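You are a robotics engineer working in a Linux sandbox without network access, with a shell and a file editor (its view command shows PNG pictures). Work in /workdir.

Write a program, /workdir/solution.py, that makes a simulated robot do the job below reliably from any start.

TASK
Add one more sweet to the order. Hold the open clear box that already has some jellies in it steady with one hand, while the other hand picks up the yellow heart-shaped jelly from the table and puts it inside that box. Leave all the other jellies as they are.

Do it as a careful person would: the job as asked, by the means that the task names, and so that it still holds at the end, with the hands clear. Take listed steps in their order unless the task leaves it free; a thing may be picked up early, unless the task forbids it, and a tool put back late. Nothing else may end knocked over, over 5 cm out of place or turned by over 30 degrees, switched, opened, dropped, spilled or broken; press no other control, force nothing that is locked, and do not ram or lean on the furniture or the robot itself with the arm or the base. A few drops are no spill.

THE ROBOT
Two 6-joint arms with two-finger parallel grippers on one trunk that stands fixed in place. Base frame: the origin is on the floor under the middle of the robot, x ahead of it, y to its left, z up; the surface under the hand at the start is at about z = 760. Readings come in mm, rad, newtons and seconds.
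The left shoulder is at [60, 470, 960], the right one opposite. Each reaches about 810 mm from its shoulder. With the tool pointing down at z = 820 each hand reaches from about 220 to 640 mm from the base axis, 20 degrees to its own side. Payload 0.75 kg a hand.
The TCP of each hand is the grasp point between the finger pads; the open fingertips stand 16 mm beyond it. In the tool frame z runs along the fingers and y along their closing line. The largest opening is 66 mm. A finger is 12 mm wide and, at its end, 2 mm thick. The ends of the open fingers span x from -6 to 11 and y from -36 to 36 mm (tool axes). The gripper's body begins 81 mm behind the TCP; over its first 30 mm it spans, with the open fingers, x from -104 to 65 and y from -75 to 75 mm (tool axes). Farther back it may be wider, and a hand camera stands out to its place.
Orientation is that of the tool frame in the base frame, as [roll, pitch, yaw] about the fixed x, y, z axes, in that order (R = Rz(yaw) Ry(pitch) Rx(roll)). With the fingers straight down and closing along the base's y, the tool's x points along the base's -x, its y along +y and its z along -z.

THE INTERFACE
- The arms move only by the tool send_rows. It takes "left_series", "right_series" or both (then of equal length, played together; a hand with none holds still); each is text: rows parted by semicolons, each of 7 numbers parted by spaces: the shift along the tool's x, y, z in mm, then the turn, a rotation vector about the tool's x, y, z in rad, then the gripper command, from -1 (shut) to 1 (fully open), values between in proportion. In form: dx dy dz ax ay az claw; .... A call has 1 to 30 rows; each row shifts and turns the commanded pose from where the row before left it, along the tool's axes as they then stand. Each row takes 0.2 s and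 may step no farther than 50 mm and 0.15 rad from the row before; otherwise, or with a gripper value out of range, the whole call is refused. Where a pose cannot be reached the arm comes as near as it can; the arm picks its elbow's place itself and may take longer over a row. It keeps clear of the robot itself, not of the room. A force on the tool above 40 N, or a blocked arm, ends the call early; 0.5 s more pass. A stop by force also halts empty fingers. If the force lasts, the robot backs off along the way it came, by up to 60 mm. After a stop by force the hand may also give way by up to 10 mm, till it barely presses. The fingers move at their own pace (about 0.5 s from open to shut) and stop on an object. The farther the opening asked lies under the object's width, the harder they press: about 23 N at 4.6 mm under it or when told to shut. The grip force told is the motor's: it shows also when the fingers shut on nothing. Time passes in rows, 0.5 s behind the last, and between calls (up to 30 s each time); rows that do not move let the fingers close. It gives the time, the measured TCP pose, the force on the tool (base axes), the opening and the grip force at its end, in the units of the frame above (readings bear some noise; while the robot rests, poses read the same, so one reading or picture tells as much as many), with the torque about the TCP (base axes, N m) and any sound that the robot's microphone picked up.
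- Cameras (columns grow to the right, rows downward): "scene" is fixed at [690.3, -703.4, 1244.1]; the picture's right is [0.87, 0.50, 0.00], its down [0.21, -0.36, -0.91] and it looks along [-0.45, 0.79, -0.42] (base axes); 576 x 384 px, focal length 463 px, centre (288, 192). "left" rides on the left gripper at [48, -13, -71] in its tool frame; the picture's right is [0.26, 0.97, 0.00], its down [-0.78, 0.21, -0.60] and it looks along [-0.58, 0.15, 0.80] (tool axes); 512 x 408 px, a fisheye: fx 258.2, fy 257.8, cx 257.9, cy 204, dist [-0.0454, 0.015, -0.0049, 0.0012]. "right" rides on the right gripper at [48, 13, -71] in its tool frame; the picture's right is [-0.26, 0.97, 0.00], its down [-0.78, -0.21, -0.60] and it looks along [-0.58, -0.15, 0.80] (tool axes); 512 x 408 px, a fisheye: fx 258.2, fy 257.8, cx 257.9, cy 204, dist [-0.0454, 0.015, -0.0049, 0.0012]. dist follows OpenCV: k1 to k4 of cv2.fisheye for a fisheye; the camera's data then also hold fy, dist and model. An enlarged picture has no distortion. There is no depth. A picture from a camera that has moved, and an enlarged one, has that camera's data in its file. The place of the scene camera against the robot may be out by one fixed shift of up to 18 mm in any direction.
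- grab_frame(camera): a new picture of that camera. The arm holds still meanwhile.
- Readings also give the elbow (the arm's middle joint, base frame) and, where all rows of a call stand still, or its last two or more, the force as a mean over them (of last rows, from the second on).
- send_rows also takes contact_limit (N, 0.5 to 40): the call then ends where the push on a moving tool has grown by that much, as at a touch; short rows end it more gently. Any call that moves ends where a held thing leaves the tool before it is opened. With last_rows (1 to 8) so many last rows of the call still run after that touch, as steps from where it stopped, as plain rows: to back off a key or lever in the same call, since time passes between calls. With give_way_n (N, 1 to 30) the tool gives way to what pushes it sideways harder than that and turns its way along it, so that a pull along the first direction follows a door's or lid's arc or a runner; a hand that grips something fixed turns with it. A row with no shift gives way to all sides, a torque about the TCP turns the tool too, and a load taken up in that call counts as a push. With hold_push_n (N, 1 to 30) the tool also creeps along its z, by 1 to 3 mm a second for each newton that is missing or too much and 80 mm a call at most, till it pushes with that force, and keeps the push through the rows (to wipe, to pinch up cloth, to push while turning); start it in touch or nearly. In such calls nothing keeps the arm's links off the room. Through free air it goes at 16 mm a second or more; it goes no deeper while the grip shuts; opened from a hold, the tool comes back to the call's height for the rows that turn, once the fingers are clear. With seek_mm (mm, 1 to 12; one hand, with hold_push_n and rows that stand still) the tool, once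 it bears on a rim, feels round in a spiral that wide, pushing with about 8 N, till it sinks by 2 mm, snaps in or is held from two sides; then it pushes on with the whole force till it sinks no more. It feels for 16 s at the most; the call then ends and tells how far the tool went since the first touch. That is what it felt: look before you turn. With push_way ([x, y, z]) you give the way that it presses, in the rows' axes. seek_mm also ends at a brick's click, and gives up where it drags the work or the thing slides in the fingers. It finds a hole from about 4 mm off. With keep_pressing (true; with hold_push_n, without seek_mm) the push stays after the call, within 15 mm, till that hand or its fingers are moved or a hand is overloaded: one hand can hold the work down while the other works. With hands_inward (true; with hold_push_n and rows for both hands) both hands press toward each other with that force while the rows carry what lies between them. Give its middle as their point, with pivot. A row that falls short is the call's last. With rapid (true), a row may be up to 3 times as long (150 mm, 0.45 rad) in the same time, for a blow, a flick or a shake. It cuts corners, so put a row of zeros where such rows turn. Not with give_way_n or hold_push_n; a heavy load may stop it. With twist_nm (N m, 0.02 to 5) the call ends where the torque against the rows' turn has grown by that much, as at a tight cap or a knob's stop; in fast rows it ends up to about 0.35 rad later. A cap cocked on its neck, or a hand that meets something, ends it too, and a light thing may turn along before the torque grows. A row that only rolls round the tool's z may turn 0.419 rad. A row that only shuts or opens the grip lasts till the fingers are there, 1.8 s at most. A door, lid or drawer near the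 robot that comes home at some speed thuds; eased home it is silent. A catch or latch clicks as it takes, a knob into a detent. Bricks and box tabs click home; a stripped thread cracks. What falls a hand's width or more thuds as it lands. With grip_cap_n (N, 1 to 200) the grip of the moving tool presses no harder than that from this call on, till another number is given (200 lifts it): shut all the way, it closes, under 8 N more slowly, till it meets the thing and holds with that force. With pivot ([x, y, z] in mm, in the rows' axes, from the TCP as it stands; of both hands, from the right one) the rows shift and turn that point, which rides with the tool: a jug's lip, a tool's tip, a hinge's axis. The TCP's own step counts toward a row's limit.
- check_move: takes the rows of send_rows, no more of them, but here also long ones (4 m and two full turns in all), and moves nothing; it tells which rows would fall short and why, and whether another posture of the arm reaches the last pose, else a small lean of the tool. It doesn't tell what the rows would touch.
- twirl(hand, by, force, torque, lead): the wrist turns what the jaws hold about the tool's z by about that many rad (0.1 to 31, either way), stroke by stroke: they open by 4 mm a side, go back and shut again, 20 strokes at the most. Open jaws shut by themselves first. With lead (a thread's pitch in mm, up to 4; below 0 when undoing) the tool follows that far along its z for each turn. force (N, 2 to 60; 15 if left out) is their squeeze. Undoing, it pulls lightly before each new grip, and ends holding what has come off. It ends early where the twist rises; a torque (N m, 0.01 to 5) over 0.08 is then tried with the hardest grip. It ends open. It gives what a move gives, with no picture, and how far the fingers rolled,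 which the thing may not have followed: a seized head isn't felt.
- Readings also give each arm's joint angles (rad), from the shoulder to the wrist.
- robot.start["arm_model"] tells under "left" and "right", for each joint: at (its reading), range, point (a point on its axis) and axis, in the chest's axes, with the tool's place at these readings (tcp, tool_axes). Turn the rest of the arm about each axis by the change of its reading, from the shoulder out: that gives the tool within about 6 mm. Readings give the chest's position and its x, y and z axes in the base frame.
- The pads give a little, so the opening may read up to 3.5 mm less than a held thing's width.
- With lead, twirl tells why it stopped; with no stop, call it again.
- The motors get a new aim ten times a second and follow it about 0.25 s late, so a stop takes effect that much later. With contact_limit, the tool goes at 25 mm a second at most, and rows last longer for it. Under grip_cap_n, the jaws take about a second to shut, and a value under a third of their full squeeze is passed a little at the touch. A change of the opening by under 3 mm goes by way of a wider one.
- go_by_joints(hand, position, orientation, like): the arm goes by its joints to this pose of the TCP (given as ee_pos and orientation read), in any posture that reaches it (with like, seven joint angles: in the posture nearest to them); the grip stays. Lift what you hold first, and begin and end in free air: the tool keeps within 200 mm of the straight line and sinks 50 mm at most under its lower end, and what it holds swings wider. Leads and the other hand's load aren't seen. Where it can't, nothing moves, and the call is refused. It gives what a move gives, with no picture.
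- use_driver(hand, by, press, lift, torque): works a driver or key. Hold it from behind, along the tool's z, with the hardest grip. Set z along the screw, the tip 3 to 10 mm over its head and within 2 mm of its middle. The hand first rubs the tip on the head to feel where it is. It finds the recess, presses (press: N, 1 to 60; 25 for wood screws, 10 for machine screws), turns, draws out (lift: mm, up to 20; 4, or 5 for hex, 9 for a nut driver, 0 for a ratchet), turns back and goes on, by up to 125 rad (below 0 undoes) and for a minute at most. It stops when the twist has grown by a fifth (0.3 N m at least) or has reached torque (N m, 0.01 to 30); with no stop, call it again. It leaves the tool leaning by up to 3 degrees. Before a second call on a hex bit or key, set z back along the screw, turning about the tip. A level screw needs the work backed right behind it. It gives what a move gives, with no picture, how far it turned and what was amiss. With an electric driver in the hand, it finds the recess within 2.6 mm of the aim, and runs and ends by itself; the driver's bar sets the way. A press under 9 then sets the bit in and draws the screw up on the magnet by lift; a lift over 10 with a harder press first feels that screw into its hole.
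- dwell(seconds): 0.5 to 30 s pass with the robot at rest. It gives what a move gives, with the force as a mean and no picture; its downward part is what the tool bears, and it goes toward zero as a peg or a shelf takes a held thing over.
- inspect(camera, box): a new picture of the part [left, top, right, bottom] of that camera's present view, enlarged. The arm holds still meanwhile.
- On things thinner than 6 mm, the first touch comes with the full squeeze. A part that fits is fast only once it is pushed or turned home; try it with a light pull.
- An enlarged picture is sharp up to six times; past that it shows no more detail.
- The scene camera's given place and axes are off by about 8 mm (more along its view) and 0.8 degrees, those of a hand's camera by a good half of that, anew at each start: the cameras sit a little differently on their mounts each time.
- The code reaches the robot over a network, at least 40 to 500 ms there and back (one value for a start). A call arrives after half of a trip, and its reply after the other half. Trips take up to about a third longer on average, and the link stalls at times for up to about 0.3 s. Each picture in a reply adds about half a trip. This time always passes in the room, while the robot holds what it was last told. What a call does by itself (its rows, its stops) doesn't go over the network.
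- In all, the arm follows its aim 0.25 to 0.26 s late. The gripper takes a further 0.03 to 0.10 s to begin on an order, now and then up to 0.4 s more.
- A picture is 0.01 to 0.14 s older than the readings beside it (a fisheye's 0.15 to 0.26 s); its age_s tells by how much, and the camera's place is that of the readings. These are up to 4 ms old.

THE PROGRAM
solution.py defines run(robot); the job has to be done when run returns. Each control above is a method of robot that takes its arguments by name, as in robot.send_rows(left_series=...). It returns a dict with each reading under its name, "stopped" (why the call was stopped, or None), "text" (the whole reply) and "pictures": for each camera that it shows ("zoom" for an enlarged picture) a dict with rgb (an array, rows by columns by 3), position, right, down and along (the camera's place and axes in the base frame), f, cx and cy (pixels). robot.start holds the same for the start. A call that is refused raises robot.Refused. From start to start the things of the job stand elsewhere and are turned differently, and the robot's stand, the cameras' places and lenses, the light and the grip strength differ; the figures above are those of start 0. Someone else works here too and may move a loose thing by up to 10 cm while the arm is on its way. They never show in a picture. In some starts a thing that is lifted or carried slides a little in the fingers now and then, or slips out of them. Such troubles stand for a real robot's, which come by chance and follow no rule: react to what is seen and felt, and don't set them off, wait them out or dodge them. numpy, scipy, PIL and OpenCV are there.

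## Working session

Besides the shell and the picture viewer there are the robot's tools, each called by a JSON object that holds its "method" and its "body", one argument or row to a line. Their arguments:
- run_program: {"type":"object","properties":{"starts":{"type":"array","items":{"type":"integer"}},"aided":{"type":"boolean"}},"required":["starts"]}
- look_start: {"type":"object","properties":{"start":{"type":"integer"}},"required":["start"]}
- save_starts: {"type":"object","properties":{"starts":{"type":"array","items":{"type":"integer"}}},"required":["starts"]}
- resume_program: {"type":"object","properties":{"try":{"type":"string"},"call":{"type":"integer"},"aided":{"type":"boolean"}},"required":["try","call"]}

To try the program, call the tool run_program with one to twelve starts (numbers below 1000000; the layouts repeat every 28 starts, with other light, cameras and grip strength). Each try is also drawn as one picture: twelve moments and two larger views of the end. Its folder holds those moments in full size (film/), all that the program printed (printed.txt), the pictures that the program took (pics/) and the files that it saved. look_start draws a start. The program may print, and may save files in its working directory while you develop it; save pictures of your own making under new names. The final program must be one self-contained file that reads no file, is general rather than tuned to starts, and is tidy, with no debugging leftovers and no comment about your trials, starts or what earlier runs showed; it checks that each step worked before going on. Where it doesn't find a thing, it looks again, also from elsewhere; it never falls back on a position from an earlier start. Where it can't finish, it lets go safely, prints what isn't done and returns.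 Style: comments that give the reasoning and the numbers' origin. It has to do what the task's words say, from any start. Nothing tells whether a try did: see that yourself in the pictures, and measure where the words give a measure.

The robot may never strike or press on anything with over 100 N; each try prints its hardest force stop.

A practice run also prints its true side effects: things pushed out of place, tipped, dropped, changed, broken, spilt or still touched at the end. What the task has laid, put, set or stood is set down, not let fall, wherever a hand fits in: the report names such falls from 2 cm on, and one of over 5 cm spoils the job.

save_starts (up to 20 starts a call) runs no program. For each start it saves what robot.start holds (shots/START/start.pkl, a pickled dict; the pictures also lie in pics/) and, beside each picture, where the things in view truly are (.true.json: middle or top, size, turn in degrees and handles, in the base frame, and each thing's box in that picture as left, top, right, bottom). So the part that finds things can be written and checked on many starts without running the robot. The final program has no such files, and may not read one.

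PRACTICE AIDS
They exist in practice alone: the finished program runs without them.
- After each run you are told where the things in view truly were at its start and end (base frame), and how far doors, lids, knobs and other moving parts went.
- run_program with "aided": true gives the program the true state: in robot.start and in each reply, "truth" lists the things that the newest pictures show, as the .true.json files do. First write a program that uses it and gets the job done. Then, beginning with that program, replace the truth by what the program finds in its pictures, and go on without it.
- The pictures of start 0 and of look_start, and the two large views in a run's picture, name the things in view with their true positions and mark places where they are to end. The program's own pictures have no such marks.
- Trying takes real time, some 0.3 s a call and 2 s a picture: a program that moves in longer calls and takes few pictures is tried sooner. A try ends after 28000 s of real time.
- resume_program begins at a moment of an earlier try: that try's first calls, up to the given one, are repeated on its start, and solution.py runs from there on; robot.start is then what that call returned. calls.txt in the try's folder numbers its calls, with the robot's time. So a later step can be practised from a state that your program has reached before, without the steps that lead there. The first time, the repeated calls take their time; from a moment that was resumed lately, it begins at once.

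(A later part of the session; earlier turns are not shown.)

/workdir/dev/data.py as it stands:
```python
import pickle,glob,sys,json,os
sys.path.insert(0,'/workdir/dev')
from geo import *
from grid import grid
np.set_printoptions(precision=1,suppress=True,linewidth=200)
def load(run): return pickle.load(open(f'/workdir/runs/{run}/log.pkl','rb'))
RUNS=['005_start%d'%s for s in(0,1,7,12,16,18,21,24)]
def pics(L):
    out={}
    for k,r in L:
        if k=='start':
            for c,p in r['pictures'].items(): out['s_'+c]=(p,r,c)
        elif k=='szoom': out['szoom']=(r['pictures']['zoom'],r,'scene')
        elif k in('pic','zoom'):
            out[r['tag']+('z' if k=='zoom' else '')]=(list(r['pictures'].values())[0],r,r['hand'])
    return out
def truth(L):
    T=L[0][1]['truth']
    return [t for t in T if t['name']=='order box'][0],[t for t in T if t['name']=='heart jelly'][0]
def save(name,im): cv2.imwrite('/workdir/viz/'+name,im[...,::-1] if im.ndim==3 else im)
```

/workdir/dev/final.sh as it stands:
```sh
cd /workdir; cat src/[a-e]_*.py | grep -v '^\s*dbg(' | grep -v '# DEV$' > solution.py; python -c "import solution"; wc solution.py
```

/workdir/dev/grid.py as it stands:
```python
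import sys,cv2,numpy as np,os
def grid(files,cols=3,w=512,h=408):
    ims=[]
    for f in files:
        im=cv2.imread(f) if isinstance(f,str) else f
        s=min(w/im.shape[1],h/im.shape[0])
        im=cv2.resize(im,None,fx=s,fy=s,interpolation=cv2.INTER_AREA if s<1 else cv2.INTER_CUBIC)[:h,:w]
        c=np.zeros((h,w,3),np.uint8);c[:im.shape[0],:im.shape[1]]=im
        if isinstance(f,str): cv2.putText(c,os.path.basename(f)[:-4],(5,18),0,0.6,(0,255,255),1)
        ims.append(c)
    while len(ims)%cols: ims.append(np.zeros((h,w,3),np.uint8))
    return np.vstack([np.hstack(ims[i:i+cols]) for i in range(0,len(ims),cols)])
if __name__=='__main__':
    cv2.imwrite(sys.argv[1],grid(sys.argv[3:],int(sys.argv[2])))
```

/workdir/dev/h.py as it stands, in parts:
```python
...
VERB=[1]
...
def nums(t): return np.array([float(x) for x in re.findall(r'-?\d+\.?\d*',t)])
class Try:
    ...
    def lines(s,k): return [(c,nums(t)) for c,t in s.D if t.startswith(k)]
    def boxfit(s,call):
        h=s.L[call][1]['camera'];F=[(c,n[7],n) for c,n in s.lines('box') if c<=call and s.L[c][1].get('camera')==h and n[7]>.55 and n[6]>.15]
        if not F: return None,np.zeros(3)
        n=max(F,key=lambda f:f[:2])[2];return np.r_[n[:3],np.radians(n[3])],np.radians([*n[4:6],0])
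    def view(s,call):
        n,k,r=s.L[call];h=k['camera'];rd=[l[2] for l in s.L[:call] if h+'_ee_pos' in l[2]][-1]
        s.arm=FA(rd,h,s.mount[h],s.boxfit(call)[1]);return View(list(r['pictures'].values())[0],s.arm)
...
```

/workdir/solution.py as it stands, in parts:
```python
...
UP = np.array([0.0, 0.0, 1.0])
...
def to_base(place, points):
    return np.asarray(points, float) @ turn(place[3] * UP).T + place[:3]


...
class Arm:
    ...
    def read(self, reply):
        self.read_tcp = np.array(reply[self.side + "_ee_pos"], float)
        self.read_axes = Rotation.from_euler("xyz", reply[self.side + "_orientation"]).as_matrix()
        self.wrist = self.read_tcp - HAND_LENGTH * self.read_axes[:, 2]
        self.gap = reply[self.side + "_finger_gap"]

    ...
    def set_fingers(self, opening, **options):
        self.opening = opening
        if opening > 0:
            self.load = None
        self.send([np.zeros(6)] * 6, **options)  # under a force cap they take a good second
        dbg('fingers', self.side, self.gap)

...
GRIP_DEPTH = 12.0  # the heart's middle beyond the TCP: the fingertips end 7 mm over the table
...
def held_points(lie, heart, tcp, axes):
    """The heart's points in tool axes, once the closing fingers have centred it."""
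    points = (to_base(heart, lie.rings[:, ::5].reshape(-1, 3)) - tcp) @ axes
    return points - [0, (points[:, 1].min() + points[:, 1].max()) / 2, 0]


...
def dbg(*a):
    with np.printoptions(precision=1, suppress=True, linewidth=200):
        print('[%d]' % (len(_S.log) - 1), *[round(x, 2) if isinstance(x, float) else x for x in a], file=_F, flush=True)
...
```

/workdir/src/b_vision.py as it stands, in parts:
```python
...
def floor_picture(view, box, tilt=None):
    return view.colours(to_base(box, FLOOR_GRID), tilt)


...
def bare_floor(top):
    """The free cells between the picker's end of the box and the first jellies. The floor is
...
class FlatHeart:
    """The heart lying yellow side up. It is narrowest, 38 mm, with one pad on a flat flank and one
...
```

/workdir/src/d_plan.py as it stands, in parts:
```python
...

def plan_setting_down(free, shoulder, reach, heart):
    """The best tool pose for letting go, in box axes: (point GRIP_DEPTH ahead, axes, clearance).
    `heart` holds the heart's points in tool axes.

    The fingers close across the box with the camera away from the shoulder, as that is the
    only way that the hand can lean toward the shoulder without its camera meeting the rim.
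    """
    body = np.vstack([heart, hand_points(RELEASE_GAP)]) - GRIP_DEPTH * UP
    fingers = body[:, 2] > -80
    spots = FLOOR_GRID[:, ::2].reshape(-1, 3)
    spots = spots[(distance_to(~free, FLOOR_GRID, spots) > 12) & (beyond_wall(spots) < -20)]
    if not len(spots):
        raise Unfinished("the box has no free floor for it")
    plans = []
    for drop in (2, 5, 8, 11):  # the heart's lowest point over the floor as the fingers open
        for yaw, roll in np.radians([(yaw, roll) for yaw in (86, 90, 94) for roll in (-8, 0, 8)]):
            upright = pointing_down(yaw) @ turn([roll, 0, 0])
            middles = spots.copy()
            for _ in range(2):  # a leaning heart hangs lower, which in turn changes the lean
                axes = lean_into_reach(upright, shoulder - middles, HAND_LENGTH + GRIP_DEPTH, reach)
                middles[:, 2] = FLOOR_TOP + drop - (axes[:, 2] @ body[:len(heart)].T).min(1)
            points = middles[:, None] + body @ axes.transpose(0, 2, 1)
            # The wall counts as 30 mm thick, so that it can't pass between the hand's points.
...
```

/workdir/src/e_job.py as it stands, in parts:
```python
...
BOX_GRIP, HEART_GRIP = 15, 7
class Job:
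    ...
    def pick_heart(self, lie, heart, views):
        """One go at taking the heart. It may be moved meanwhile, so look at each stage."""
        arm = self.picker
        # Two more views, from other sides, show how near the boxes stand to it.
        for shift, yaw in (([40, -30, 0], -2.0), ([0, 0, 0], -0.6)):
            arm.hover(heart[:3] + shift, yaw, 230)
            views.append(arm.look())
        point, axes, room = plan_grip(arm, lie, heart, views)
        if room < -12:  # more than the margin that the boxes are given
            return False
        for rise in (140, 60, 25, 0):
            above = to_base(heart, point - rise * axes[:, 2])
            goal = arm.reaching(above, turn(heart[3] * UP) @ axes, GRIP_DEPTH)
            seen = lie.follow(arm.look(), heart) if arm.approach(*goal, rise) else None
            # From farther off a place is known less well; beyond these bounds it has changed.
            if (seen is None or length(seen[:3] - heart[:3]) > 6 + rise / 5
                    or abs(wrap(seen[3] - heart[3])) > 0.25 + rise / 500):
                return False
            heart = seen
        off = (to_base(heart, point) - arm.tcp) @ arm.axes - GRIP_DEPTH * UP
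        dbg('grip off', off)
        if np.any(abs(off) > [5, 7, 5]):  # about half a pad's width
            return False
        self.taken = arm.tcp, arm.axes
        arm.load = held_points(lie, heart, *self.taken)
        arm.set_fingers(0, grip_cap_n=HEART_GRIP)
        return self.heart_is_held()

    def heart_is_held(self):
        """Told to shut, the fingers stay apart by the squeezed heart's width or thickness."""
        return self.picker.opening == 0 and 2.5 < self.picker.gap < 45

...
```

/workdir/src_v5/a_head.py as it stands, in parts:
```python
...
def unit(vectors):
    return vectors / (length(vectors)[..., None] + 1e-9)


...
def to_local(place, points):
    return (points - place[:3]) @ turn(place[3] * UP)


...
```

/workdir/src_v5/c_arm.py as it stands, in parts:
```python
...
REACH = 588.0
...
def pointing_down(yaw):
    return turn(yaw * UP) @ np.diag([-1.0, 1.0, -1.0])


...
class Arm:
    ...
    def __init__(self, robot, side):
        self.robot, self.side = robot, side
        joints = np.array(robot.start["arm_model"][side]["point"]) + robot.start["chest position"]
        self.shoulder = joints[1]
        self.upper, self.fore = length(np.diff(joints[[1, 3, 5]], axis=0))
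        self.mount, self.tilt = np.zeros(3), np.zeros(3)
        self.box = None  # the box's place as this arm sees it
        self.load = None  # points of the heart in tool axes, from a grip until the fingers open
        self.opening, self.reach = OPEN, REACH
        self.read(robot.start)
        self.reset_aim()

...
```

```bash
cd /workdir && python - <<'E'
p='src/e_job.py';s=open(p).read()
def rep(a,b):
    global s
    assert s.count(a)==1,a
    s=s.replace(a,b)
rep("        for rise in (140, 60, 25, 0):\n","        for rise in (140, 60, 25, 0, 0):  # the last stage may need a correction\n")
rep('''        off = (to_base(heart, point) - arm.tcp) @ arm.axes - GRIP_DEPTH * UP
        dbg('grip off', off)
        if np.any(abs(off) > [5, 7, 5]):  # about half a pad's width
            return False
        self.taken = arm.tcp, arm.axes
        arm.load = held_points(lie, heart, *self.taken)
        arm.set_fingers(0, grip_cap_n=HEART_GRIP)
        return self.heart_is_held()
''','''            off = (to_base(heart, point) - arm.tcp) @ arm.axes - GRIP_DEPTH * UP
            if rise == 0 and np.all(abs(off) < [5, 7, 5]):  # about half a pad's width
                dbg('grip off', off)
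                self.taken = arm.tcp, arm.axes
                arm.load = held_points(lie, heart, *self.taken)
                arm.set_fingers(0, grip_cap_n=HEART_GRIP)
                return self.heart_is_held()
        return False
''')
open(p,'w').write(s)
E
sh dev/final.sh; awk 'length>100' solution.py; grep -nE "dbg|DEV|truth" solution.py; diff /tmp/solution_031.py solution.py | grep '^>' | cut -c3-
```

```text
 1132  7081 54774 solution.py

    def doubt(fit):  # with one end hidden, the long walls fit about as well some 60 mm along
        return (0 if expected is None else length(fit[0][:2] - expected[:2]) / 600) - fit[2]

    for box, tilt, agreement in sorted(filter(None, fits), key=doubt):
def pale(rgb):
    """Lilac, or the heart's pinkish white; glare on the cloth is greener than either."""
    red, green, blue = np.moveaxis(rgb, -1, 0)
    return (red > 0.97 * green) & (blue > 0.75 * red)


    """The heart lying yellow side up. It is narrowest, 38 mm, with one pad on a flat flank and one
    on the opposite lobe; a grip is the middle between the pads and the tool's yaw, in its axes."""
    colour = staticmethod(yellow)
    def __init__(self, faintest=0.035):
        self.faintest = faintest  # the least step in its features that counts as an edge
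        share = blur(self.colour(top), 4)
    def fit(self, view, guess, enough=0.6):
        """The place of a heart within 30 mm of the guess in a close view, or None. Its outline
        mostly agrees by 0.7 and more, that of print on the cloth by 0.5 at most."""
            return length(inside - outside) / self.faintest
        return place if seen * agreement > enough else None

    def follow(self, view, place):
        """As fit, for a heart known to be there: glare or shade may then hide more of it."""
        return self.fit(view, place, enough=0.45)


class UpturnedHeart(FlatHeart):
    """The heart with its wider, white face up, as it may land after a slip."""
    rings = FlatHeart.rings * [1, 1, -1] + 21 * UP
    colour = staticmethod(white)
    """The heart on its edge, as it may also land, with its faces toward its own x. From above,
    its lilac middle layer is then a stripe some 35 mm long, beside the yellow one. It is gripped
    by its faces, as the camera then looks along the stripe."""
    height = 25.0  # of what is seen of it, on average
    def stripes(self, view, middle, radius, colour):
        """(place, width, whether it is seen whole) of each stripe of about that length."""
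        labels, _ = ndimage.label(patches(colour(top), 1))
        for label in np.flatnonzero(np.bincount(labels[labels > 0]) > 80):
            if 18 < extent < 55:
                place = np.r_[points.mean(0), middle[2], np.arctan2(*directions[::-1, 0])]
                yield place, width, label not in cut_off
        for place, width, whole in self.stripes(view, [*view.origin[:2], TABLE], 250, lilac):
            layered = width < 22 and yellow(view.colours(beside)).mean(0).max() > 0.5
            if whole and layered and allowed(place[:3]):
    def fit(self, view, guess, colour=lilac):
        for place, *_ in self.stripes(view, guess[:3], 60, colour):
    def follow(self, view, place):
        """In the hand's shade the white layer looks lilac too: go by the middle of both."""
        seen = self.fit(view, place, pale)
        return None if seen is None else np.r_[seen[:3], place[3]]

# Force caps: firm on the wall, gentle on the jelly. The fingers stop up to 2 N short of a cap,
# and 7 N is the most at which they still close slowly.
BOX_GRIP, HEART_GRIP = 15, 7
    def look_into_box(self):
        """The picker's view of the box from above, and the picture of its floor."""
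        return view, floor_picture(view, self.picker.box)
            _, self.before = self.look_into_box()
    def on_free_floor(self, points):
        """Places in the order box that lay well clear of its jellies at first."""
        points = to_local(self.picker.box, points)
        return (beyond_wall(points) < -8) & (distance_to(~self.free, FLOOR_GRID, points) > 8)

        """Flat, the heart covers 1200 mm2 of the floor; on its edge, about half of that. With its
        white side up it may have the floor's colour: then its faint outline has to show."""
        view, floor = self.look_into_box()
        if changed_area(self.before, floor) > 300:
            return True
        return self.find_heart(view, UpturnedHeart(faintest=0.012), self.on_free_floor) is not None
    def find_heart(self, view, lie, allowed):
        """Look closely at the likely places in the picker's view: the heart's place, or None."""
        for guess in lie.candidates(view, allowed):
            heart = lie.fit(self.picker.look_closely(view, guess[:3] + 12 * UP, 60), guess)
            if heart is not None:
                return heart
        return None

        lies = [FlatHeart()]
            lies += [UpturnedHeart(), StandingHeart()]
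                    heart = self.find_heart(view, lie, self.on_table)
                    if heart is not None:
                        return lie, heart, views
        for rise in (140, 60, 25, 0, 0):  # the last stage may need a correction
            seen = lie.follow(arm.look(), heart) if arm.approach(*goal, rise) else None
            off = (to_base(heart, point) - arm.tcp) @ arm.axes - GRIP_DEPTH * UP
            if rise == 0 and np.all(abs(off) < [5, 7, 5]):  # about half a pad's width
                self.taken = arm.tcp, arm.axes
                arm.load = held_points(lie, heart, *self.taken)
                arm.set_fingers(0, grip_cap_n=HEART_GRIP)
                return self.heart_is_held()
        return False
        """Told to shut, the fingers stay apart by the squeezed heart's width or thickness."""
        return self.picker.opening == 0 and 2.5 < self.picker.gap < 45
```

```bash
cd /workdir && sed -i 's/^# and 7 N is the most at which they still close slowly\./# and under 8 N they close more slowly./' src/e_job.py && sed -i 's/glare on the cloth is greener than either/glare on the cloth is mostly greener/' src/b_vision.py && sh dev/final.sh && md5sum solution.py && awk 'length>100' solution.py | wc -l
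```

```text
 1132  7076 54753 solution.py
ba9da85f17fbff0fb6ef191294c4bc5f  solution.py
0
```

{"method": "run_program", "body": {
  "starts": [7000,7001,7002,7003,7005,7008,7013,7019,7021,7024,7026,7027]
}}

```text
start 7000: the program ran to its end; ended at 151 s after 60 calls; force stops 0; side effects: heart jelly was let fall 2 cm into its place; picture: runs/047_start7000/film.png
truly, at the start (base frame, mm): order box middle [430.0, -147.0, 808.0], turned 55.0 degrees; heart jelly middle [428.0, 112.0, 769.0]; daisy jelly middle [435.0, -96.0, 792.0]; flower jelly middle [367.0, -166.0, 793.0]; heart jelly middle [435.0, -96.0, 772.0]; flower jelly middle [527.0, 29.0, 794.0]; flower jelly middle [406.0, -136.0, 772.0]; swirl jelly middle [367.0, -166.0, 774.0]; shell jelly middle [451.0, -166.0, 794.0]; ring jelly middle [527.0, 28.0, 774.0]; star jelly middle [413.0, -196.0, 773.0]; shell jelly middle [545.0, -24.0, 794.0]; dahlia jelly middle [483.0, -124.0, 773.0]; order box lid middle [619.0, 25.0, 870.0], turned 118.0 degrees; ring jelly middle [545.0, -25.0, 774.0]; dahlia jelly middle [576.0, 50.0, 795.0]
truly, at the end (base frame, mm): order box middle [430.0, -147.0, 808.0], turned 55.0 degrees; heart jelly middle [380.0, -110.0, 772.0]; flower jelly middle [367.0, -165.0, 793.0]; swirl jelly middle [368.0, -166.0, 774.0]; shell jelly middle [452.0, -165.0, 794.0]; star jelly middle [414.0, -196.0, 773.0]; flower jelly middle [407.0, -135.0, 772.0]; ring jelly middle [457.0, -230.0, 774.0]; daisy jelly middle [435.0, -95.0, 792.0]; rose jelly middle [454.0, -166.0, 773.0]; barcode sticker middle [541.0, -194.0, 806.0], turned 62.0 degrees; heart jelly middle [435.0, -95.0, 772.0]; daisy jelly middle [498.0, -198.0, 772.0]; dessert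 fork middle [425.0, -355.0, 764.0], turned 76.0 degrees; dahlia jelly middle [484.0, -123.0, 773.0]; flower jelly middle [528.0, -154.0, 772.0]

start 7001: the program ran to its end; ended at 143 s after 59 calls; force stops 0; side effects: none; picture: runs/047_start7001/film.png
truly, at the start (base frame, mm): order box middle [480.0, -97.0, 808.0], turned 55.0 degrees; heart jelly middle [382.0, 149.0, 769.0]; flower jelly middle [417.0, -116.0, 793.0]; swirl jelly middle [417.0, -116.0, 774.0]; star jelly middle [463.0, -146.0, 773.0]; shell jelly middle [501.0, -116.0, 794.0]; flower jelly middle [456.0, -86.0, 772.0]; daisy jelly middle [485.0, -46.0, 792.0]; ring jelly middle [507.0, -180.0, 774.0]; rose jelly middle [503.0, -117.0, 773.0]; heart jelly middle [485.0, -46.0, 772.0]; dessert fork middle [475.0, -305.0, 764.0], turned 76.0 degrees; daisy jelly middle [547.0, -148.0, 772.0]; dahlia jelly middle [533.0, -74.0, 773.0]; barcode sticker middle [590.0, -145.0, 806.0], turned 62.0 degrees; flower jelly middle [577.0, 79.0, 794.0]
truly, at the end (base frame, mm): order box middle [480.0, -97.0, 808.0], turned 55.0 degrees; heart jelly middle [437.0, -44.0, 772.0]; flower jelly middle [416.0, -116.0, 793.0]; swirl jelly middle [417.0, -116.0, 774.0]; star jelly middle [463.0, -147.0, 773.0]; shell jelly middle [501.0, -117.0, 794.0]; dessert fork middle [475.0, -305.0, 764.0], turned 76.0 degrees; ring jelly middle [506.0, -181.0, 774.0]; flower jelly middle [456.0, -86.0, 772.0]; rose jelly middle [503.0, -118.0, 773.0]; daisy jelly middle [484.0, -46.0, 792.0]; daisy jelly middle [547.0, -149.0, 772.0]; barcode sticker middle [590.0, -145.0, 806.0], turned 62.0 degrees; heart jelly middle [485.0, -47.0, 772.0]; dahlia jelly middle [533.0, -75.0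, 773.0]; crumpled tissue middle [558.0, -372.0, 772.0]

start 7002: the program ran to its end; ended at 173 s after 60 calls; force stops 0; side effects: none; picture: runs/047_start7002/film.png
truly, at the start (base frame, mm): order box middle [480.0, -97.0, 808.0], turned 55.0 degrees; heart jelly middle [471.0, 228.0, 769.0]; flower jelly middle [417.0, -116.0, 793.0]; swirl jelly middle [417.0, -116.0, 774.0]; daisy jelly middle [485.0, -46.0, 792.0]; flower jelly middle [577.0, 79.0, 794.0]; heart jelly middle [485.0, -46.0, 772.0]; flower jelly middle [456.0, -86.0, 772.0]; star jelly middle [463.0, -146.0, 773.0]; shell jelly middle [501.0, -116.0, 794.0]; ring jelly middle [577.0, 78.0, 774.0]; shell jelly middle [595.0, 25.0, 794.0]; order box lid middle [669.0, 74.0, 870.0], turned 118.0 degrees; dahlia jelly middle [626.0, 99.0, 795.0]; rose jelly middle [503.0, -117.0, 773.0]; box lid middle [671.0, 69.0, 858.0], turned 116.0 degrees
truly, at the end (base frame, mm): order box middle [480.0, -98.0, 808.0], turned 55.0 degrees; heart jelly middle [437.0, -43.0, 772.0]; flower jelly middle [417.0, -117.0, 793.0]; swirl jelly middle [417.0, -117.0, 774.0]; star jelly middle [463.0, -148.0, 773.0]; dessert fork middle [475.0, -305.0, 764.0], turned 76.0 degrees; shell jelly middle [501.0, -118.0, 794.0]; ring jelly middle [506.0, -183.0, 774.0]; flower jelly middle [456.0, -87.0, 772.0]; rose jelly middle [503.0, -118.0, 773.0]; daisy jelly middle [485.0, -47.0, 792.0]; daisy jelly middle [547.0, -151.0, 772.0]; barcode sticker middle [591.0, -145.0, 806.0], turned 62.0 degrees; heart jelly middle [485.0, -47.0, 772.0]; dahlia jelly middle [533.0, -76.0, 773.0]; crumpled tissue middle [558.0, -372.0, 772.0]

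start 7003: the program ran to its end; ended at 162 s after 61 calls; force stops 0; side effects: none; picture: runs/047_start7003/film.png
truly, at the start (base frame, mm): order box middle [430.0, -47.0, 808.0], turned 55.0 degrees; heart jelly middle [343.0, 167.0, 769.0]; flower jelly middle [367.0, -66.0, 793.0]; swirl jelly middle [367.0, -66.0, 774.0]; shell jelly middle [451.0, -66.0, 794.0]; star jelly middle [413.0, -96.0, 773.0]; flower jelly middle [406.0, -36.0, 772.0]; daisy jelly middle [435.0, 4.0, 792.0]; rose jelly middle [453.0, -67.0, 773.0]; ring jelly middle [457.0, -130.0, 774.0]; heart jelly middle [435.0, 4.0, 772.0]; barcode sticker middle [540.0, -95.0, 806.0], turned 62.0 degrees; daisy jelly middle [497.0, -98.0, 772.0]; dahlia jelly middle [483.0, -24.0, 773.0]; dessert fork middle [425.0, -255.0, 764.0], turned 76.0 degrees; flower jelly middle [528.0, -55.0, 772.0]
truly, at the end (base frame, mm): order box middle [430.0, -47.0, 808.0], turned 55.0 degrees; heart jelly middle [390.0, 31.0, 772.0]; dessert fork middle [425.0, -255.0, 764.0], turned 76.0 degrees; flower jelly middle [367.0, -65.0, 793.0]; star jelly middle [413.0, -95.0, 773.0]; ring jelly middle [457.0, -129.0, 774.0]; swirl jelly middle [367.0, -66.0, 774.0]; shell jelly middle [452.0, -65.0, 794.0]; flower jelly middle [527.0, 129.0, 794.0]; crumpled tissue middle [508.0, -322.0, 772.0]; rose jelly middle [453.0, -66.0, 773.0]; barcode sticker middle [540.0, -94.0, 806.0], turned 62.0 degrees; flower jelly middle [407.0, -35.0, 772.0]; daisy jelly middle [498.0, -97.0, 772.0]; ring jelly middle [527.0, 128.0, 774.0]; order box lid middle [619.0, 124.0, 870.0], turned 118.0 degrees

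start 7005: the program ran to its end; ended at 142 s after 63 calls; force stops 0; side effects: none; picture: runs/047_start7005/film.png
truly, at the start (base frame, mm): order box middle [480.0, -97.0, 808.0], turned 55.0 degrees; heart jelly middle [462.0, 227.0, 769.0]; flower jelly middle [417.0, -116.0, 793.0]; swirl jelly middle [417.0, -116.0, 774.0]; flower jelly middle [456.0, -86.0, 772.0]; shell jelly middle [501.0, -116.0, 794.0]; daisy jelly middle [485.0, -46.0, 792.0]; star jelly middle [463.0, -146.0, 773.0]; heart jelly middle [485.0, -46.0, 772.0]; rose jelly middle [503.0, -117.0, 773.0]; ring jelly middle [507.0, -180.0, 774.0]; dahlia jelly middle [533.0, -74.0, 773.0]; daisy jelly middle [547.0, -148.0, 772.0]; barcode sticker middle [590.0, -145.0, 806.0], turned 62.0 degrees; flower jelly middle [578.0, -105.0, 772.0]; dessert fork middle [475.0, -305.0, 764.0], turned 76.0 degrees
truly, at the end (base frame, mm): order box middle [479.0, -100.0, 808.0], turned 55.0 degrees; heart jelly middle [436.0, -53.0, 772.0]; flower jelly middle [417.0, -118.0, 793.0]; swirl jelly middle [417.0, -119.0, 774.0]; star jelly middle [463.0, -149.0, 773.0]; shell jelly middle [501.0, -118.0, 794.0]; dessert fork middle [475.0, -305.0, 764.0], turned 76.0 degrees; ring jelly middle [507.0, -183.0, 774.0]; flower jelly middle [456.0, -88.0, 772.0]; rose jelly middle [503.0, -119.0, 773.0]; daisy jelly middle [484.0, -48.0, 792.0]; daisy jelly middle [547.0, -151.0, 772.0]; barcode sticker middle [590.0, -147.0, 806.0], turned 62.0 degrees; heart jelly middle [485.0, -48.0, 772.0]; dahlia jelly middle [533.0, -76.0, 773.0]; crumpled tissue middle [558.0, -372.0, 772.0]

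start 7008: the program ran to its end; ended at 142 s after 59 calls; force stops 0; side effects: none; picture: runs/047_start7008/film.png
truly, at the start (base frame, mm): order box middle [480.0, -97.0, 808.0], turned 55.0 degrees; heart jelly middle [481.0, 179.0, 769.0]; flower jelly middle [417.0, -116.0, 793.0]; swirl jelly middle [417.0, -116.0, 774.0]; star jelly middle [463.0, -146.0, 773.0]; shell jelly middle [501.0, -116.0, 794.0]; flower jelly middle [456.0, -86.0, 772.0]; daisy jelly middle [485.0, -46.0, 792.0]; ring jelly middle [507.0, -180.0, 774.0]; rose jelly middle [503.0, -117.0, 773.0]; heart jelly middle [485.0, -46.0, 772.0]; flower jelly middle [577.0, 79.0, 794.0]; dessert fork middle [475.0, -305.0, 764.0], turned 76.0 degrees; ring jelly middle [577.0, 78.0, 774.0]; daisy jelly middle [547.0, -148.0, 772.0]; dahlia jelly middle [533.0, -74.0, 773.0]
truly, at the end (base frame, mm): order box middle [480.0, -98.0, 808.0], turned 54.0 degrees; heart jelly middle [432.0, -51.0, 772.0]; flower jelly middle [417.0, -117.0, 793.0]; swirl jelly middle [417.0, -117.0, 774.0]; star jelly middle [463.0, -148.0, 773.0]; dessert fork middle [475.0, -305.0, 764.0], turned 76.0 degrees; shell jelly middle [501.0, -117.0, 794.0]; ring jelly middle [506.0, -182.0, 774.0]; flower jelly middle [456.0, -87.0, 772.0]; rose jelly middle [503.0, -118.0, 773.0]; daisy jelly middle [485.0, -47.0, 792.0]; daisy jelly middle [547.0, -150.0, 772.0]; barcode sticker middle [590.0, -146.0, 806.0], turned 62.0 degrees; heart jelly middle [485.0, -47.0, 772.0]; dahlia jelly middle [533.0, -75.0, 773.0]; crumpled tissue middle [558.0, -372.0, 772.0]

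start 7013: the program ran to its end; ended at 168 s after 59 calls; force stops 0; side effects: none; picture: runs/047_start7013/film.png
truly, at the start (base frame, mm): order box middle [430.0, -97.0, 808.0], turned 55.0 degrees; heart jelly middle [422.0, 189.0, 769.0]; flower jelly middle [367.0, -116.0, 793.0]; swirl jelly middle [367.0, -116.0, 774.0]; shell jelly middle [451.0, -116.0, 794.0]; star jelly middle [413.0, -146.0, 773.0]; flower jelly middle [406.0, -86.0, 772.0]; daisy jelly middle [435.0, -46.0, 792.0]; ring jelly middle [457.0, -180.0, 774.0]; rose jelly middle [453.0, -117.0, 773.0]; heart jelly middle [435.0, -46.0, 772.0]; barcode sticker middle [540.0, -145.0, 806.0], turned 62.0 degrees; daisy jelly middle [497.0, -148.0, 772.0]; dahlia jelly middle [483.0, -74.0, 773.0]; dessert fork middle [425.0, -305.0, 764.0], turned 76.0 degrees; flower jelly middle [528.0, -105.0, 772.0]
truly, at the end (base frame, mm): order box middle [430.0, -96.0, 808.0], turned 55.0 degrees; heart jelly middle [387.0, -40.0, 772.0]; flower jelly middle [367.0, -115.0, 793.0]; star jelly middle [413.0, -145.0, 773.0]; swirl jelly middle [367.0, -116.0, 774.0]; shell jelly middle [451.0, -115.0, 794.0]; dessert fork middle [425.0, -305.0, 764.0], turned 76.0 degrees; ring jelly middle [457.0, -180.0, 774.0]; flower jelly middle [407.0, -85.0, 772.0]; rose jelly middle [453.0, -116.0, 773.0]; daisy jelly middle [498.0, -148.0, 772.0]; barcode sticker middle [541.0, -144.0, 806.0], turned 62.0 degrees; daisy jelly middle [435.0, -45.0, 792.0]; heart jelly middle [435.0, -45.0, 772.0]; dahlia jelly middle [483.0, -73.0, 773.0]; crumpled tissue middle [508.0, -372.0, 772.0]

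start 7019: the program ran to its end; ended at 140 s after 59 calls; force stops 0; side effects: none; picture: runs/047_start7019/film.png
truly, at the start (base frame, mm): order box middle [430.0, -47.0, 808.0], turned 55.0 degrees; heart jelly middle [315.0, 195.0, 769.0]; flower jelly middle [527.0, 129.0, 794.0]; flower jelly middle [367.0, -66.0, 793.0]; order box lid middle [619.0, 124.0, 870.0], turned 118.0 degrees; ring jelly middle [527.0, 128.0, 774.0]; box lid middle [621.0, 119.0, 858.0], turned 116.0 degrees; swirl jelly middle [367.0, -66.0, 774.0]; daisy jelly middle [435.0, 4.0, 792.0]; dahlia jelly middle [576.0, 149.0, 795.0]; shell jelly middle [545.0, 75.0, 794.0]; star jelly middle [413.0, -96.0, 773.0]; shell jelly middle [451.0, -66.0, 794.0]; heart jelly middle [435.0, 4.0, 772.0]; flower jelly middle [406.0, -36.0, 772.0]; star jelly middle [577.0, 153.0, 773.0]
truly, at the end (base frame, mm): order box middle [431.0, -45.0, 808.0], turned 55.0 degrees; heart jelly middle [393.0, 27.0, 772.0]; dessert fork middle [425.0, -255.0, 764.0], turned 76.0 degrees; flower jelly middle [368.0, -63.0, 793.0]; ring jelly middle [459.0, -126.0, 774.0]; star jelly middle [415.0, -93.0, 773.0]; swirl jelly middle [369.0, -64.0, 774.0]; shell jelly middle [453.0, -63.0, 794.0]; crumpled tissue middle [508.0, -322.0, 772.0]; flower jelly middle [527.0, 129.0, 794.0]; rose jelly middle [455.0, -64.0, 773.0]; barcode sticker middle [542.0, -92.0, 806.0], turned 62.0 degrees; daisy jelly middle [500.0, -94.0, 772.0]; flower jelly middle [408.0, -33.0, 772.0]; ring jelly middle [527.0, 128.0, 774.0]; daisy jelly middle [436.0, 7.0, 792.0]

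start 7021: the program ran to its end; ended at 163 s after 68 calls; force stops 0; side effects: none; picture: runs/047_start7021/film.png
truly, at the start (base frame, mm): order box middle [480.0, -197.0, 808.0], turned 55.0 degrees; heart jelly middle [480.0, 140.0, 769.0]; flower jelly middle [417.0, -216.0, 793.0]; swirl jelly middle [417.0, -216.0, 774.0]; star jelly middle [463.0, -246.0, 773.0]; shell jelly middle [501.0, -216.0, 794.0]; flower jelly middle [457.0, -186.0, 772.0]; daisy jelly middle [485.0, -146.0, 792.0]; ring jelly middle [507.0, -280.0, 774.0]; rose jelly middle [503.0, -217.0, 773.0]; heart jelly middle [485.0, -146.0, 772.0]; dessert fork middle [475.0, -405.0, 764.0], turned 76.0 degrees; daisy jelly middle [547.0, -248.0, 772.0]; barcode sticker middle [590.0, -245.0, 806.0], turned 62.0 degrees; dahlia jelly middle [533.0, -174.0, 773.0]; flower jelly middle [578.0, -205.0, 772.0]
truly, at the end (base frame, mm): order box middle [472.0, -192.0, 808.0], turned 57.0 degrees; heart jelly middle [424.0, -140.0, 772.0]; flower jelly middle [409.0, -214.0, 793.0]; swirl jelly middle [410.0, -214.0, 774.0]; shell jelly middle [494.0, -210.0, 794.0]; flower jelly middle [447.0, -182.0, 772.0]; star jelly middle [457.0, -242.0, 773.0]; daisy jelly middle [474.0, -141.0, 792.0]; rose jelly middle [496.0, -211.0, 773.0]; heart jelly middle [474.0, -141.0, 772.0]; ring jelly middle [502.0, -274.0, 774.0]; dahlia jelly middle [524.0, -167.0, 773.0]; daisy jelly middle [541.0, -241.0, 772.0]; barcode sticker middle [584.0, -235.0, 806.0], turned 64.0 degrees; flower jelly middle [570.0, -195.0, 772.0]; dessert fork middle [475.0, -405.0, 764.0], turned 76.0 degrees

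start 7024: the program ran to its end; ended at 147 s after 61 calls; force stops 0; side effects: none; picture: runs/047_start7024/film.png
truly, at the start (base frame, mm): order box middle [430.0, -47.0, 808.0], turned 55.0 degrees; heart jelly middle [331.0, 166.0, 769.0]; flower jelly middle [367.0, -66.0, 793.0]; shell jelly middle [451.0, -66.0, 794.0]; swirl jelly middle [367.0, -66.0, 774.0]; star jelly middle [413.0, -96.0, 773.0]; daisy jelly middle [435.0, 4.0, 792.0]; flower jelly middle [406.0, -36.0, 772.0]; rose jelly middle [453.0, -67.0, 773.0]; ring jelly middle [457.0, -130.0, 774.0]; heart jelly middle [435.0, 4.0, 772.0]; barcode sticker middle [540.0, -95.0, 806.0], turned 62.0 degrees; daisy jelly middle [497.0, -98.0, 772.0]; dahlia jelly middle [483.0, -24.0, 773.0]; flower jelly middle [528.0, -55.0, 772.0]; dessert fork middle [425.0, -255.0, 764.0], turned 76.0 degrees
truly, at the end (base frame, mm): order box middle [430.0, -48.0, 808.0], turned 54.0 degrees; heart jelly middle [386.0, 20.0, 772.0]; dessert fork middle [425.0, -255.0, 764.0], turned 76.0 degrees; flower jelly middle [367.0, -66.0, 793.0]; star jelly middle [413.0, -97.0, 773.0]; ring jelly middle [456.0, -131.0, 774.0]; swirl jelly middle [367.0, -67.0, 774.0]; shell jelly middle [451.0, -67.0, 794.0]; crumpled tissue middle [508.0, -322.0, 772.0]; rose jelly middle [453.0, -68.0, 773.0]; barcode sticker middle [540.0, -97.0, 806.0], turned 61.0 degrees; flower jelly middle [527.0, 129.0, 794.0]; daisy jelly middle [497.0, -100.0, 772.0]; flower jelly middle [407.0, -37.0, 772.0]; ring jelly middle [527.0, 128.0, 774.0]; daisy jelly middle [435.0, 3.0, 792.0]

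start 7026: the program ran to its end; ended at 144 s after 61 calls; force stops 0; side effects: none; picture: runs/047_start7026/film.png
truly, at the start (base frame, mm): order box middle [480.0, -47.0, 808.0], turned 55.0 degrees; heart jelly middle [386.0, 186.0, 769.0]; daisy jelly middle [485.0, 4.0, 792.0]; flower jelly middle [417.0, -66.0, 793.0]; heart jelly middle [485.0, 4.0, 772.0]; flower jelly middle [456.0, -36.0, 772.0]; swirl jelly middle [417.0, -66.0, 774.0]; flower jelly middle [577.0, 129.0, 794.0]; shell jelly middle [501.0, -66.0, 794.0]; ring jelly middle [577.0, 128.0, 774.0]; shell jelly middle [595.0, 76.0, 794.0]; dahlia jelly middle [533.0, -24.0, 773.0]; rose jelly middle [503.0, -67.0, 773.0]; star jelly middle [463.0, -96.0, 773.0]; order box lid middle [669.0, 125.0, 870.0], turned 118.0 degrees; ring jelly middle [595.0, 75.0, 774.0]
truly, at the end (base frame, mm): order box middle [481.0, -48.0, 808.0], turned 54.0 degrees; heart jelly middle [428.0, 8.0, 773.0]; flower jelly middle [418.0, -66.0, 793.0]; dessert fork middle [475.0, -255.0, 764.0], turned 76.0 degrees; star jelly middle [464.0, -97.0, 773.0]; swirl jelly middle [418.0, -66.0, 774.0]; ring jelly middle [507.0, -132.0, 774.0]; shell jelly middle [502.0, -67.0, 794.0]; flower jelly middle [457.0, -37.0, 772.0]; rose jelly middle [504.0, -68.0, 773.0]; crumpled tissue middle [559.0, -322.0, 772.0]; flower jelly middle [577.0, 129.0, 794.0]; daisy jelly middle [547.0, -101.0, 772.0]; daisy jelly middle [486.0, 3.0, 792.0]; barcode sticker middle [591.0, -96.0, 806.0], turned 61.0 degrees; ring jelly middle [577.0, 128.0, 774.0]

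start 7027: the program ran to its end; ended at 158 s after 61 calls; force stops 0; side effects: none; picture: runs/047_start7027/film.png
truly, at the start (base frame, mm): order box middle [480.0, -97.0, 808.0], turned 55.0 degrees; heart jelly middle [388.0, 146.0, 769.0]; flower jelly middle [417.0, -116.0, 793.0]; daisy jelly middle [485.0, -46.0, 792.0]; swirl jelly middle [417.0, -116.0, 774.0]; flower jelly middle [577.0, 79.0, 794.0]; heart jelly middle [485.0, -46.0, 772.0]; star jelly middle [463.0, -146.0, 773.0]; shell jelly middle [501.0, -116.0, 794.0]; flower jelly middle [456.0, -86.0, 772.0]; ring jelly middle [577.0, 78.0, 774.0]; shell jelly middle [595.0, 25.0, 794.0]; ring jelly middle [507.0, -180.0, 774.0]; rose jelly middle [503.0, -117.0, 773.0]; order box lid middle [669.0, 74.0, 870.0], turned 118.0 degrees; dahlia jelly middle [626.0, 99.0, 795.0]
truly, at the end (base frame, mm): order box middle [480.0, -97.0, 808.0], turned 55.0 degrees; heart jelly middle [439.0, -41.0, 772.0]; flower jelly middle [417.0, -116.0, 793.0]; swirl jelly middle [417.0, -117.0, 774.0]; star jelly middle [463.0, -146.0, 773.0]; dessert fork middle [475.0, -305.0, 764.0], turned 76.0 degrees; shell jelly middle [502.0, -116.0, 794.0]; ring jelly middle [507.0, -181.0, 774.0]; flower jelly middle [457.0, -86.0, 772.0]; rose jelly middle [503.0, -117.0, 773.0]; daisy jelly middle [485.0, -46.0, 792.0]; daisy jelly middle [547.0, -149.0, 772.0]; barcode sticker middle [590.0, -145.0, 806.0], turned 62.0 degrees; heart jelly middle [485.0, -46.0, 772.0]; dahlia jelly middle [534.0, -74.0, 773.0]; crumpled tissue middle [558.0, -372.0, 772.0]
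```

```bash
cd /workdir && cp solution.py /tmp/solution_047.py; python - <<'E'
exec(open('/workdir/dev/h.py').read())
o={}
for d in sorted(glob.glob('/workdir/runs/02[5-79]_start*')+glob.glob('/workdir/runs/04[3-6]_start*')):
    s=int(d.split('start')[1]);t=open(d+'/dbg.txt').read()
    r=re.findall(r'release at \[(.*?)\]',t);p=re.findall(r'rooms (\d+) \[(.*?)\]',t);q=re.findall(r'\] plan \[(.*?)\] \[(.*?)\]',t)
    if r: o.setdefault(s%28,[]).append('%.0f(plan %.0f d%s r%.0f)'%(nums(r[-1])[2],nums(q[-1][0])[2],p[-1][0],nums(p[-1][1]).min()))
for k in (0,4,6,10,11,15,16,22,21,1,5): print(k,*o.get(k,[]))
E
sed -n 44,56p runs/047_start7000/calls.txt | tr '\n' ';'
```

```text
44 109.2 s send_rows;45 109.4 s grab_frame;46 111.3 s send_rows;47 111.6 s grab_frame;48 113.9 s send_rows;49 116.2 s send_rows;50 118.3 s send_rows;51 121.3 s send_rows;52 123.9 s send_rows;53 126.4 s send_rows;54 126.6 s grab_frame;55 134.2 s send_rows;56 140.9 s send_rows;Traceback (most recent call last):
  File "<stdin>", line 6, in <module>
IndexError: list index out of range
```

```bash
cd /workdir && cat > dev/drops.py <<'E'
exec(open('/workdir/dev/h.py').read())
o={}
for d in sorted(sum([glob.glob(f'/workdir/runs/{r}_start*') for r in sys.argv[1:]],[])):
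    s=int(d.split('start')[1]);t=open(d+'/dbg.txt').read()
    r=re.findall(r'release at \[(.*?)\]',t);q=re.findall(r'\] plan \[(.*?)\] \[(.*?)\] (\S+)',t)
    if r: o.setdefault(s%28,[]).append('%.0f(plan %.0f r%.0f)'%(nums(r[-1])[2],nums(q[-1][0])[2],float(q[-1][2])))
for k in sorted(o): print(k,*o[k])
E
python dev/drops.py '02[5-79]' '04[3-6]'; cat > solution.py <<'E'
def run(robot):
    r=robot.start
    print(r["left_ee_pos"], r["left_orientation"], r["left_finger_gap"], [(t["centre"], t["corners"]) for t in r["truth"] if t["name"]=="heart jelly"][:1])
    raise SystemExit(1)
E
```

```text
0 28(plan 28 r1) 32(plan 29 r1)
1 20(plan 21 r3)
2 20(plan 20 r3) 18(plan 22 r3)
3 15(plan 15 r4)
4 30(plan 27 r1) 26(plan 26 r2) 30(plan 28 r1) 27(plan 26 r2)
5 23(plan 22 r3) 24(plan 21 r3)
6 23(plan 25 r1) 26(plan 25 r2)
7 18(plan 18 r5) 15(plan 16 r3) 22(plan 19 r5) 17(plan 18 r5) 18(plan 18 r4)
8 20(plan 20 r3)
9 20(plan 21 r6) 18(plan 19 r5) 16(plan 17 r4) 18(plan 18 r5)
10 22(plan 21 r-1) 23(plan 24 r2) 28(plan 25 r0)
11 24(plan 26 r2) 25(plan 26 r1)
12 18(plan 21 r3)
13 15(plan 18 r4) 20(plan 20 r4) 15(plan 16 r4)
14 17(plan 17 r4) 18(plan 17 r4) 17(plan 19 r6)
15 31(plan 28 r1) 25(plan 27 r-1) 29(plan 27 r0)
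16 29(plan 28 r2) 28(plan 28 r1) 28(plan 29 r1) 27(plan 27 r2)
17 20(plan 19 r5) 21(plan 20 r5) 21(plan 20 r4)
18 25(plan 23 r7) 18(plan 19 r5)
19 18(plan 19 r2)
20 20(plan 17 r4) 19(plan 19 r5) 17(plan 16 r3) 17(plan 17 r4)
21 31(plan 32 r-1) 34(plan 34 r-1) 25(plan 27 r-1) 26(plan 26 r1) 24(plan 27 r1) 27(plan 24 r1)
22 22(plan 24 r1) 24(plan 24 r1) 25(plan 19 r-1)
23 20(plan 18 r5)
24 17(plan 18 r4)
25 17(plan 18 r2)
26 23(plan 20 r6)
27 19(plan 22 r1)
```

{"method": "resume_program", "body": {
  "try": "047_start7000",
  "call": 49,
  "aided": true
}}

```text
start 7000: the program crashed; ended at 116 s after 0 calls; force stops 0; side effects: open box is still touched; side heart is still touched; picture: runs/048_start7000/film.png
truly, at the start (base frame, mm): order box middle [430.0, -147.0, 808.0], turned 55.0 degrees; heart jelly middle [428.0, 112.0, 769.0]; daisy jelly middle [435.0, -96.0, 792.0]; flower jelly middle [367.0, -166.0, 793.0]; heart jelly middle [435.0, -96.0, 772.0]; flower jelly middle [527.0, 29.0, 794.0]; flower jelly middle [406.0, -136.0, 772.0]; swirl jelly middle [367.0, -166.0, 774.0]; shell jelly middle [451.0, -166.0, 794.0]; ring jelly middle [527.0, 28.0, 774.0]; star jelly middle [413.0, -196.0, 773.0]; shell jelly middle [545.0, -24.0, 794.0]; dahlia jelly middle [483.0, -124.0, 773.0]; order box lid middle [619.0, 25.0, 870.0], turned 118.0 degrees; ring jelly middle [545.0, -25.0, 774.0]; dahlia jelly middle [576.0, 50.0, 795.0]
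truly, at the end (base frame, mm): order box middle [430.0, -147.0, 808.0], turned 55.0 degrees; heart jelly middle [377.0, -103.0, 792.0]; flower jelly middle [407.0, -135.0, 772.0]; daisy jelly middle [435.0, -95.0, 792.0]; heart jelly middle [435.0, -95.0, 772.0]; flower jelly middle [367.0, -165.0, 793.0]; swirl jelly middle [368.0, -166.0, 774.0]; ring jelly middle [457.0, -230.0, 774.0]; star jelly middle [414.0, -196.0, 773.0]; shell jelly middle [452.0, -165.0, 794.0]; rose jelly middle [454.0, -166.0, 773.0]; dahlia jelly middle [484.0, -123.0, 773.0]; daisy jelly middle [498.0, -198.0, 772.0]; dessert fork middle [425.0, -355.0, 764.0], turned 76.0 degrees; barcode sticker middle [541.0, -194.0, 806.0], turned 62.0 degrees; blossom jelly middle [566.0, -259.0, 771.0]
[380.6, -91.6, 802.5] [2.99, -0.286, -0.469] 28.1 [([377.0, -103.0, 792.0], [[356.0, -100.0, 787.0], [382.0, -122.0, 797.0], [399.0, -99.0, 788.0], [368.0, -87.0, 786.0]])]
```

```bash
cd /workdir && sh dev/final.sh && md5sum solution.py
```

```text
 1132  7076 54753 solution.py
ba9da85f17fbff0fb6ef191294c4bc5f  solution.py
```

```bash
cd /workdir && cat > dev/t_plan.py <<'E'
exec(open('/workdir/dev/h.py').read())
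VERB[0]=0
src=open('/workdir/src/d_plan.py').read()
V={}
for k,(a,b) in {'old':('',''),'le8':('(2, 5, 8, 11)','(2, 4, 6, 8)'),'le6':('(2, 5, 8, 11)','(2, 4, 6)')}.items():
    g=dict(globals());exec(src.replace(a,b) if a else src,g);V[k]=g['plan_setting_down']
point, yaw = FlatHeart.grips[0]
heart = held_points(FlatHeart, np.zeros(4), point + GRIP_DEPTH * UP, pointing_down(yaw))
for d in sorted(glob.glob('/workdir/runs/02[5-79]_start*')):
    s=int(d.split('start')[1])
    if s%28 not in (0,4,6,10,11,15,16,22,21): continue
    T=Try(os.path.basename(d));free=None
    h=T.lines('heart')[0][0]
    cs=[c for c,_ in T.lines('free') if c<h];r=[c for c in cs if T.L[c][1]['camera']=='right'][-1];l=[c for c in cs if T.L[c][1]['camera']=='left'][0]
    for c in (r,l):
        v=T.view(c);box,tilt=T.boxfit(c)
        if to_local(box,np.array([60,470,960.]))[1]<0: box[3]+=np.pi
        f=bare_floor(floor_picture(v,box,tilt));free=f if free is None else free|f
    st=T.L[0][2];sh=(np.array(st['arm_model']['left']['point'])+st['chest position'])[1]
    way=unit((sh-box[:3])*[1,1,0])
    for far in ([0] if s%28!=21 else [60,75,90]):
        print(s,s%28,far,*['%s z%.0f r%.1f'%(k,m[2],room) for k,f in V.items() for m,a,room in [f(free,to_local(box,sh-far*way),REACH-1,heart)]])
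E
python dev/t_plan.py
```

```text
200 4 0 old z25 r1.9 le8 z26 r2.0 le6 z26 r2.0
202 6 0 old z25 r1.8 le8 z26 r1.9 le6 z26 r1.9
206 10 0 old z25 r1.4 le8 z24 r1.3 le6 z24 r1.3
207 11 0 old z25 r1.8 le8 z26 r1.8 le6 z26 r1.8
217 21 60 old z29 r-0.3 le8 z29 r-0.3 le6 z27 r-1.1
217 21 75 old z25 r1.4 le8 z24 r1.4 le6 z24 r1.4
217 21 90 old z20 r3.7 le8 z20 r3.7 le6 z20 r3.7
1001 21 60 old z32 r-0.2 le8 z29 r-0.4 le6 z27 r-1.2
1001 21 75 old z25 r1.3 le8 z24 r1.2 le6 z24 r1.2
1001 21 90 old z20 r3.6 le8 z20 r3.6 le6 z20 r3.6
88888 16 0 old z25 r1.8 le8 z26 r1.8 le6 z26 r1.8
3000 4 0 old z25 r0.6 le8 z26 r1.9 le6 z26 r1.9
3002 6 0 old z25 r1.7 le8 z26 r1.7 le6 z26 r1.7
3011 15 0 old z25 r1.7 le8 z26 r1.8 le6 z26 r1.8
3017 21 60 old z29 r-0.0 le8 z29 r-0.0 le6 z27 r-1.3
3017 21 75 old z25 r2.1 le8 z24 r1.2 le6 z24 r1.2
3017 21 90 old z20 r2.5 le8 z20 r2.5 le6 z20 r2.5
3018 22 0 old z25 r2.0 le8 z24 r0.6 le6 z24 r0.6
413 21 60 old z29 r-0.7 le8 z29 r-0.7 le6 z27 r-0.8
413 21 75 old z24 r1.7 le8 z23 r1.7 le6 z23 r1.7
413 21 90 old z20 r3.3 le8 z20 r3.3 le6 z20 r3.3
420 0 0 old z29 r0.8 le8 z29 r0.8 le6 z27 r0.7
430 10 0 old z25 r1.4 le8 z24 r1.3 le6 z24 r1.3
441 21 60 old z29 r0.0 le8 z29 r0.0 le6 z27 r-1.1
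441 21 75 old z25 r1.3 le8 z24 r1.3 le6 z24 r1.3
441 21 90 old z20 r3.1 le8 z20 r3.1 le6 z20 r3.1
442 22 0 old z25 r2.1 le8 z24 r2.1 le6 z24 r2.1
469 21 60 old z29 r-0.5 le8 z29 r-0.5 le6 z27 r-0.6
469 21 75 old z24 r2.0 le8 z23 r1.9 le6 z23 r1.9
469 21 90 old z19 r2.7 le8 z19 r2.7 le6 z19 r2.7
```

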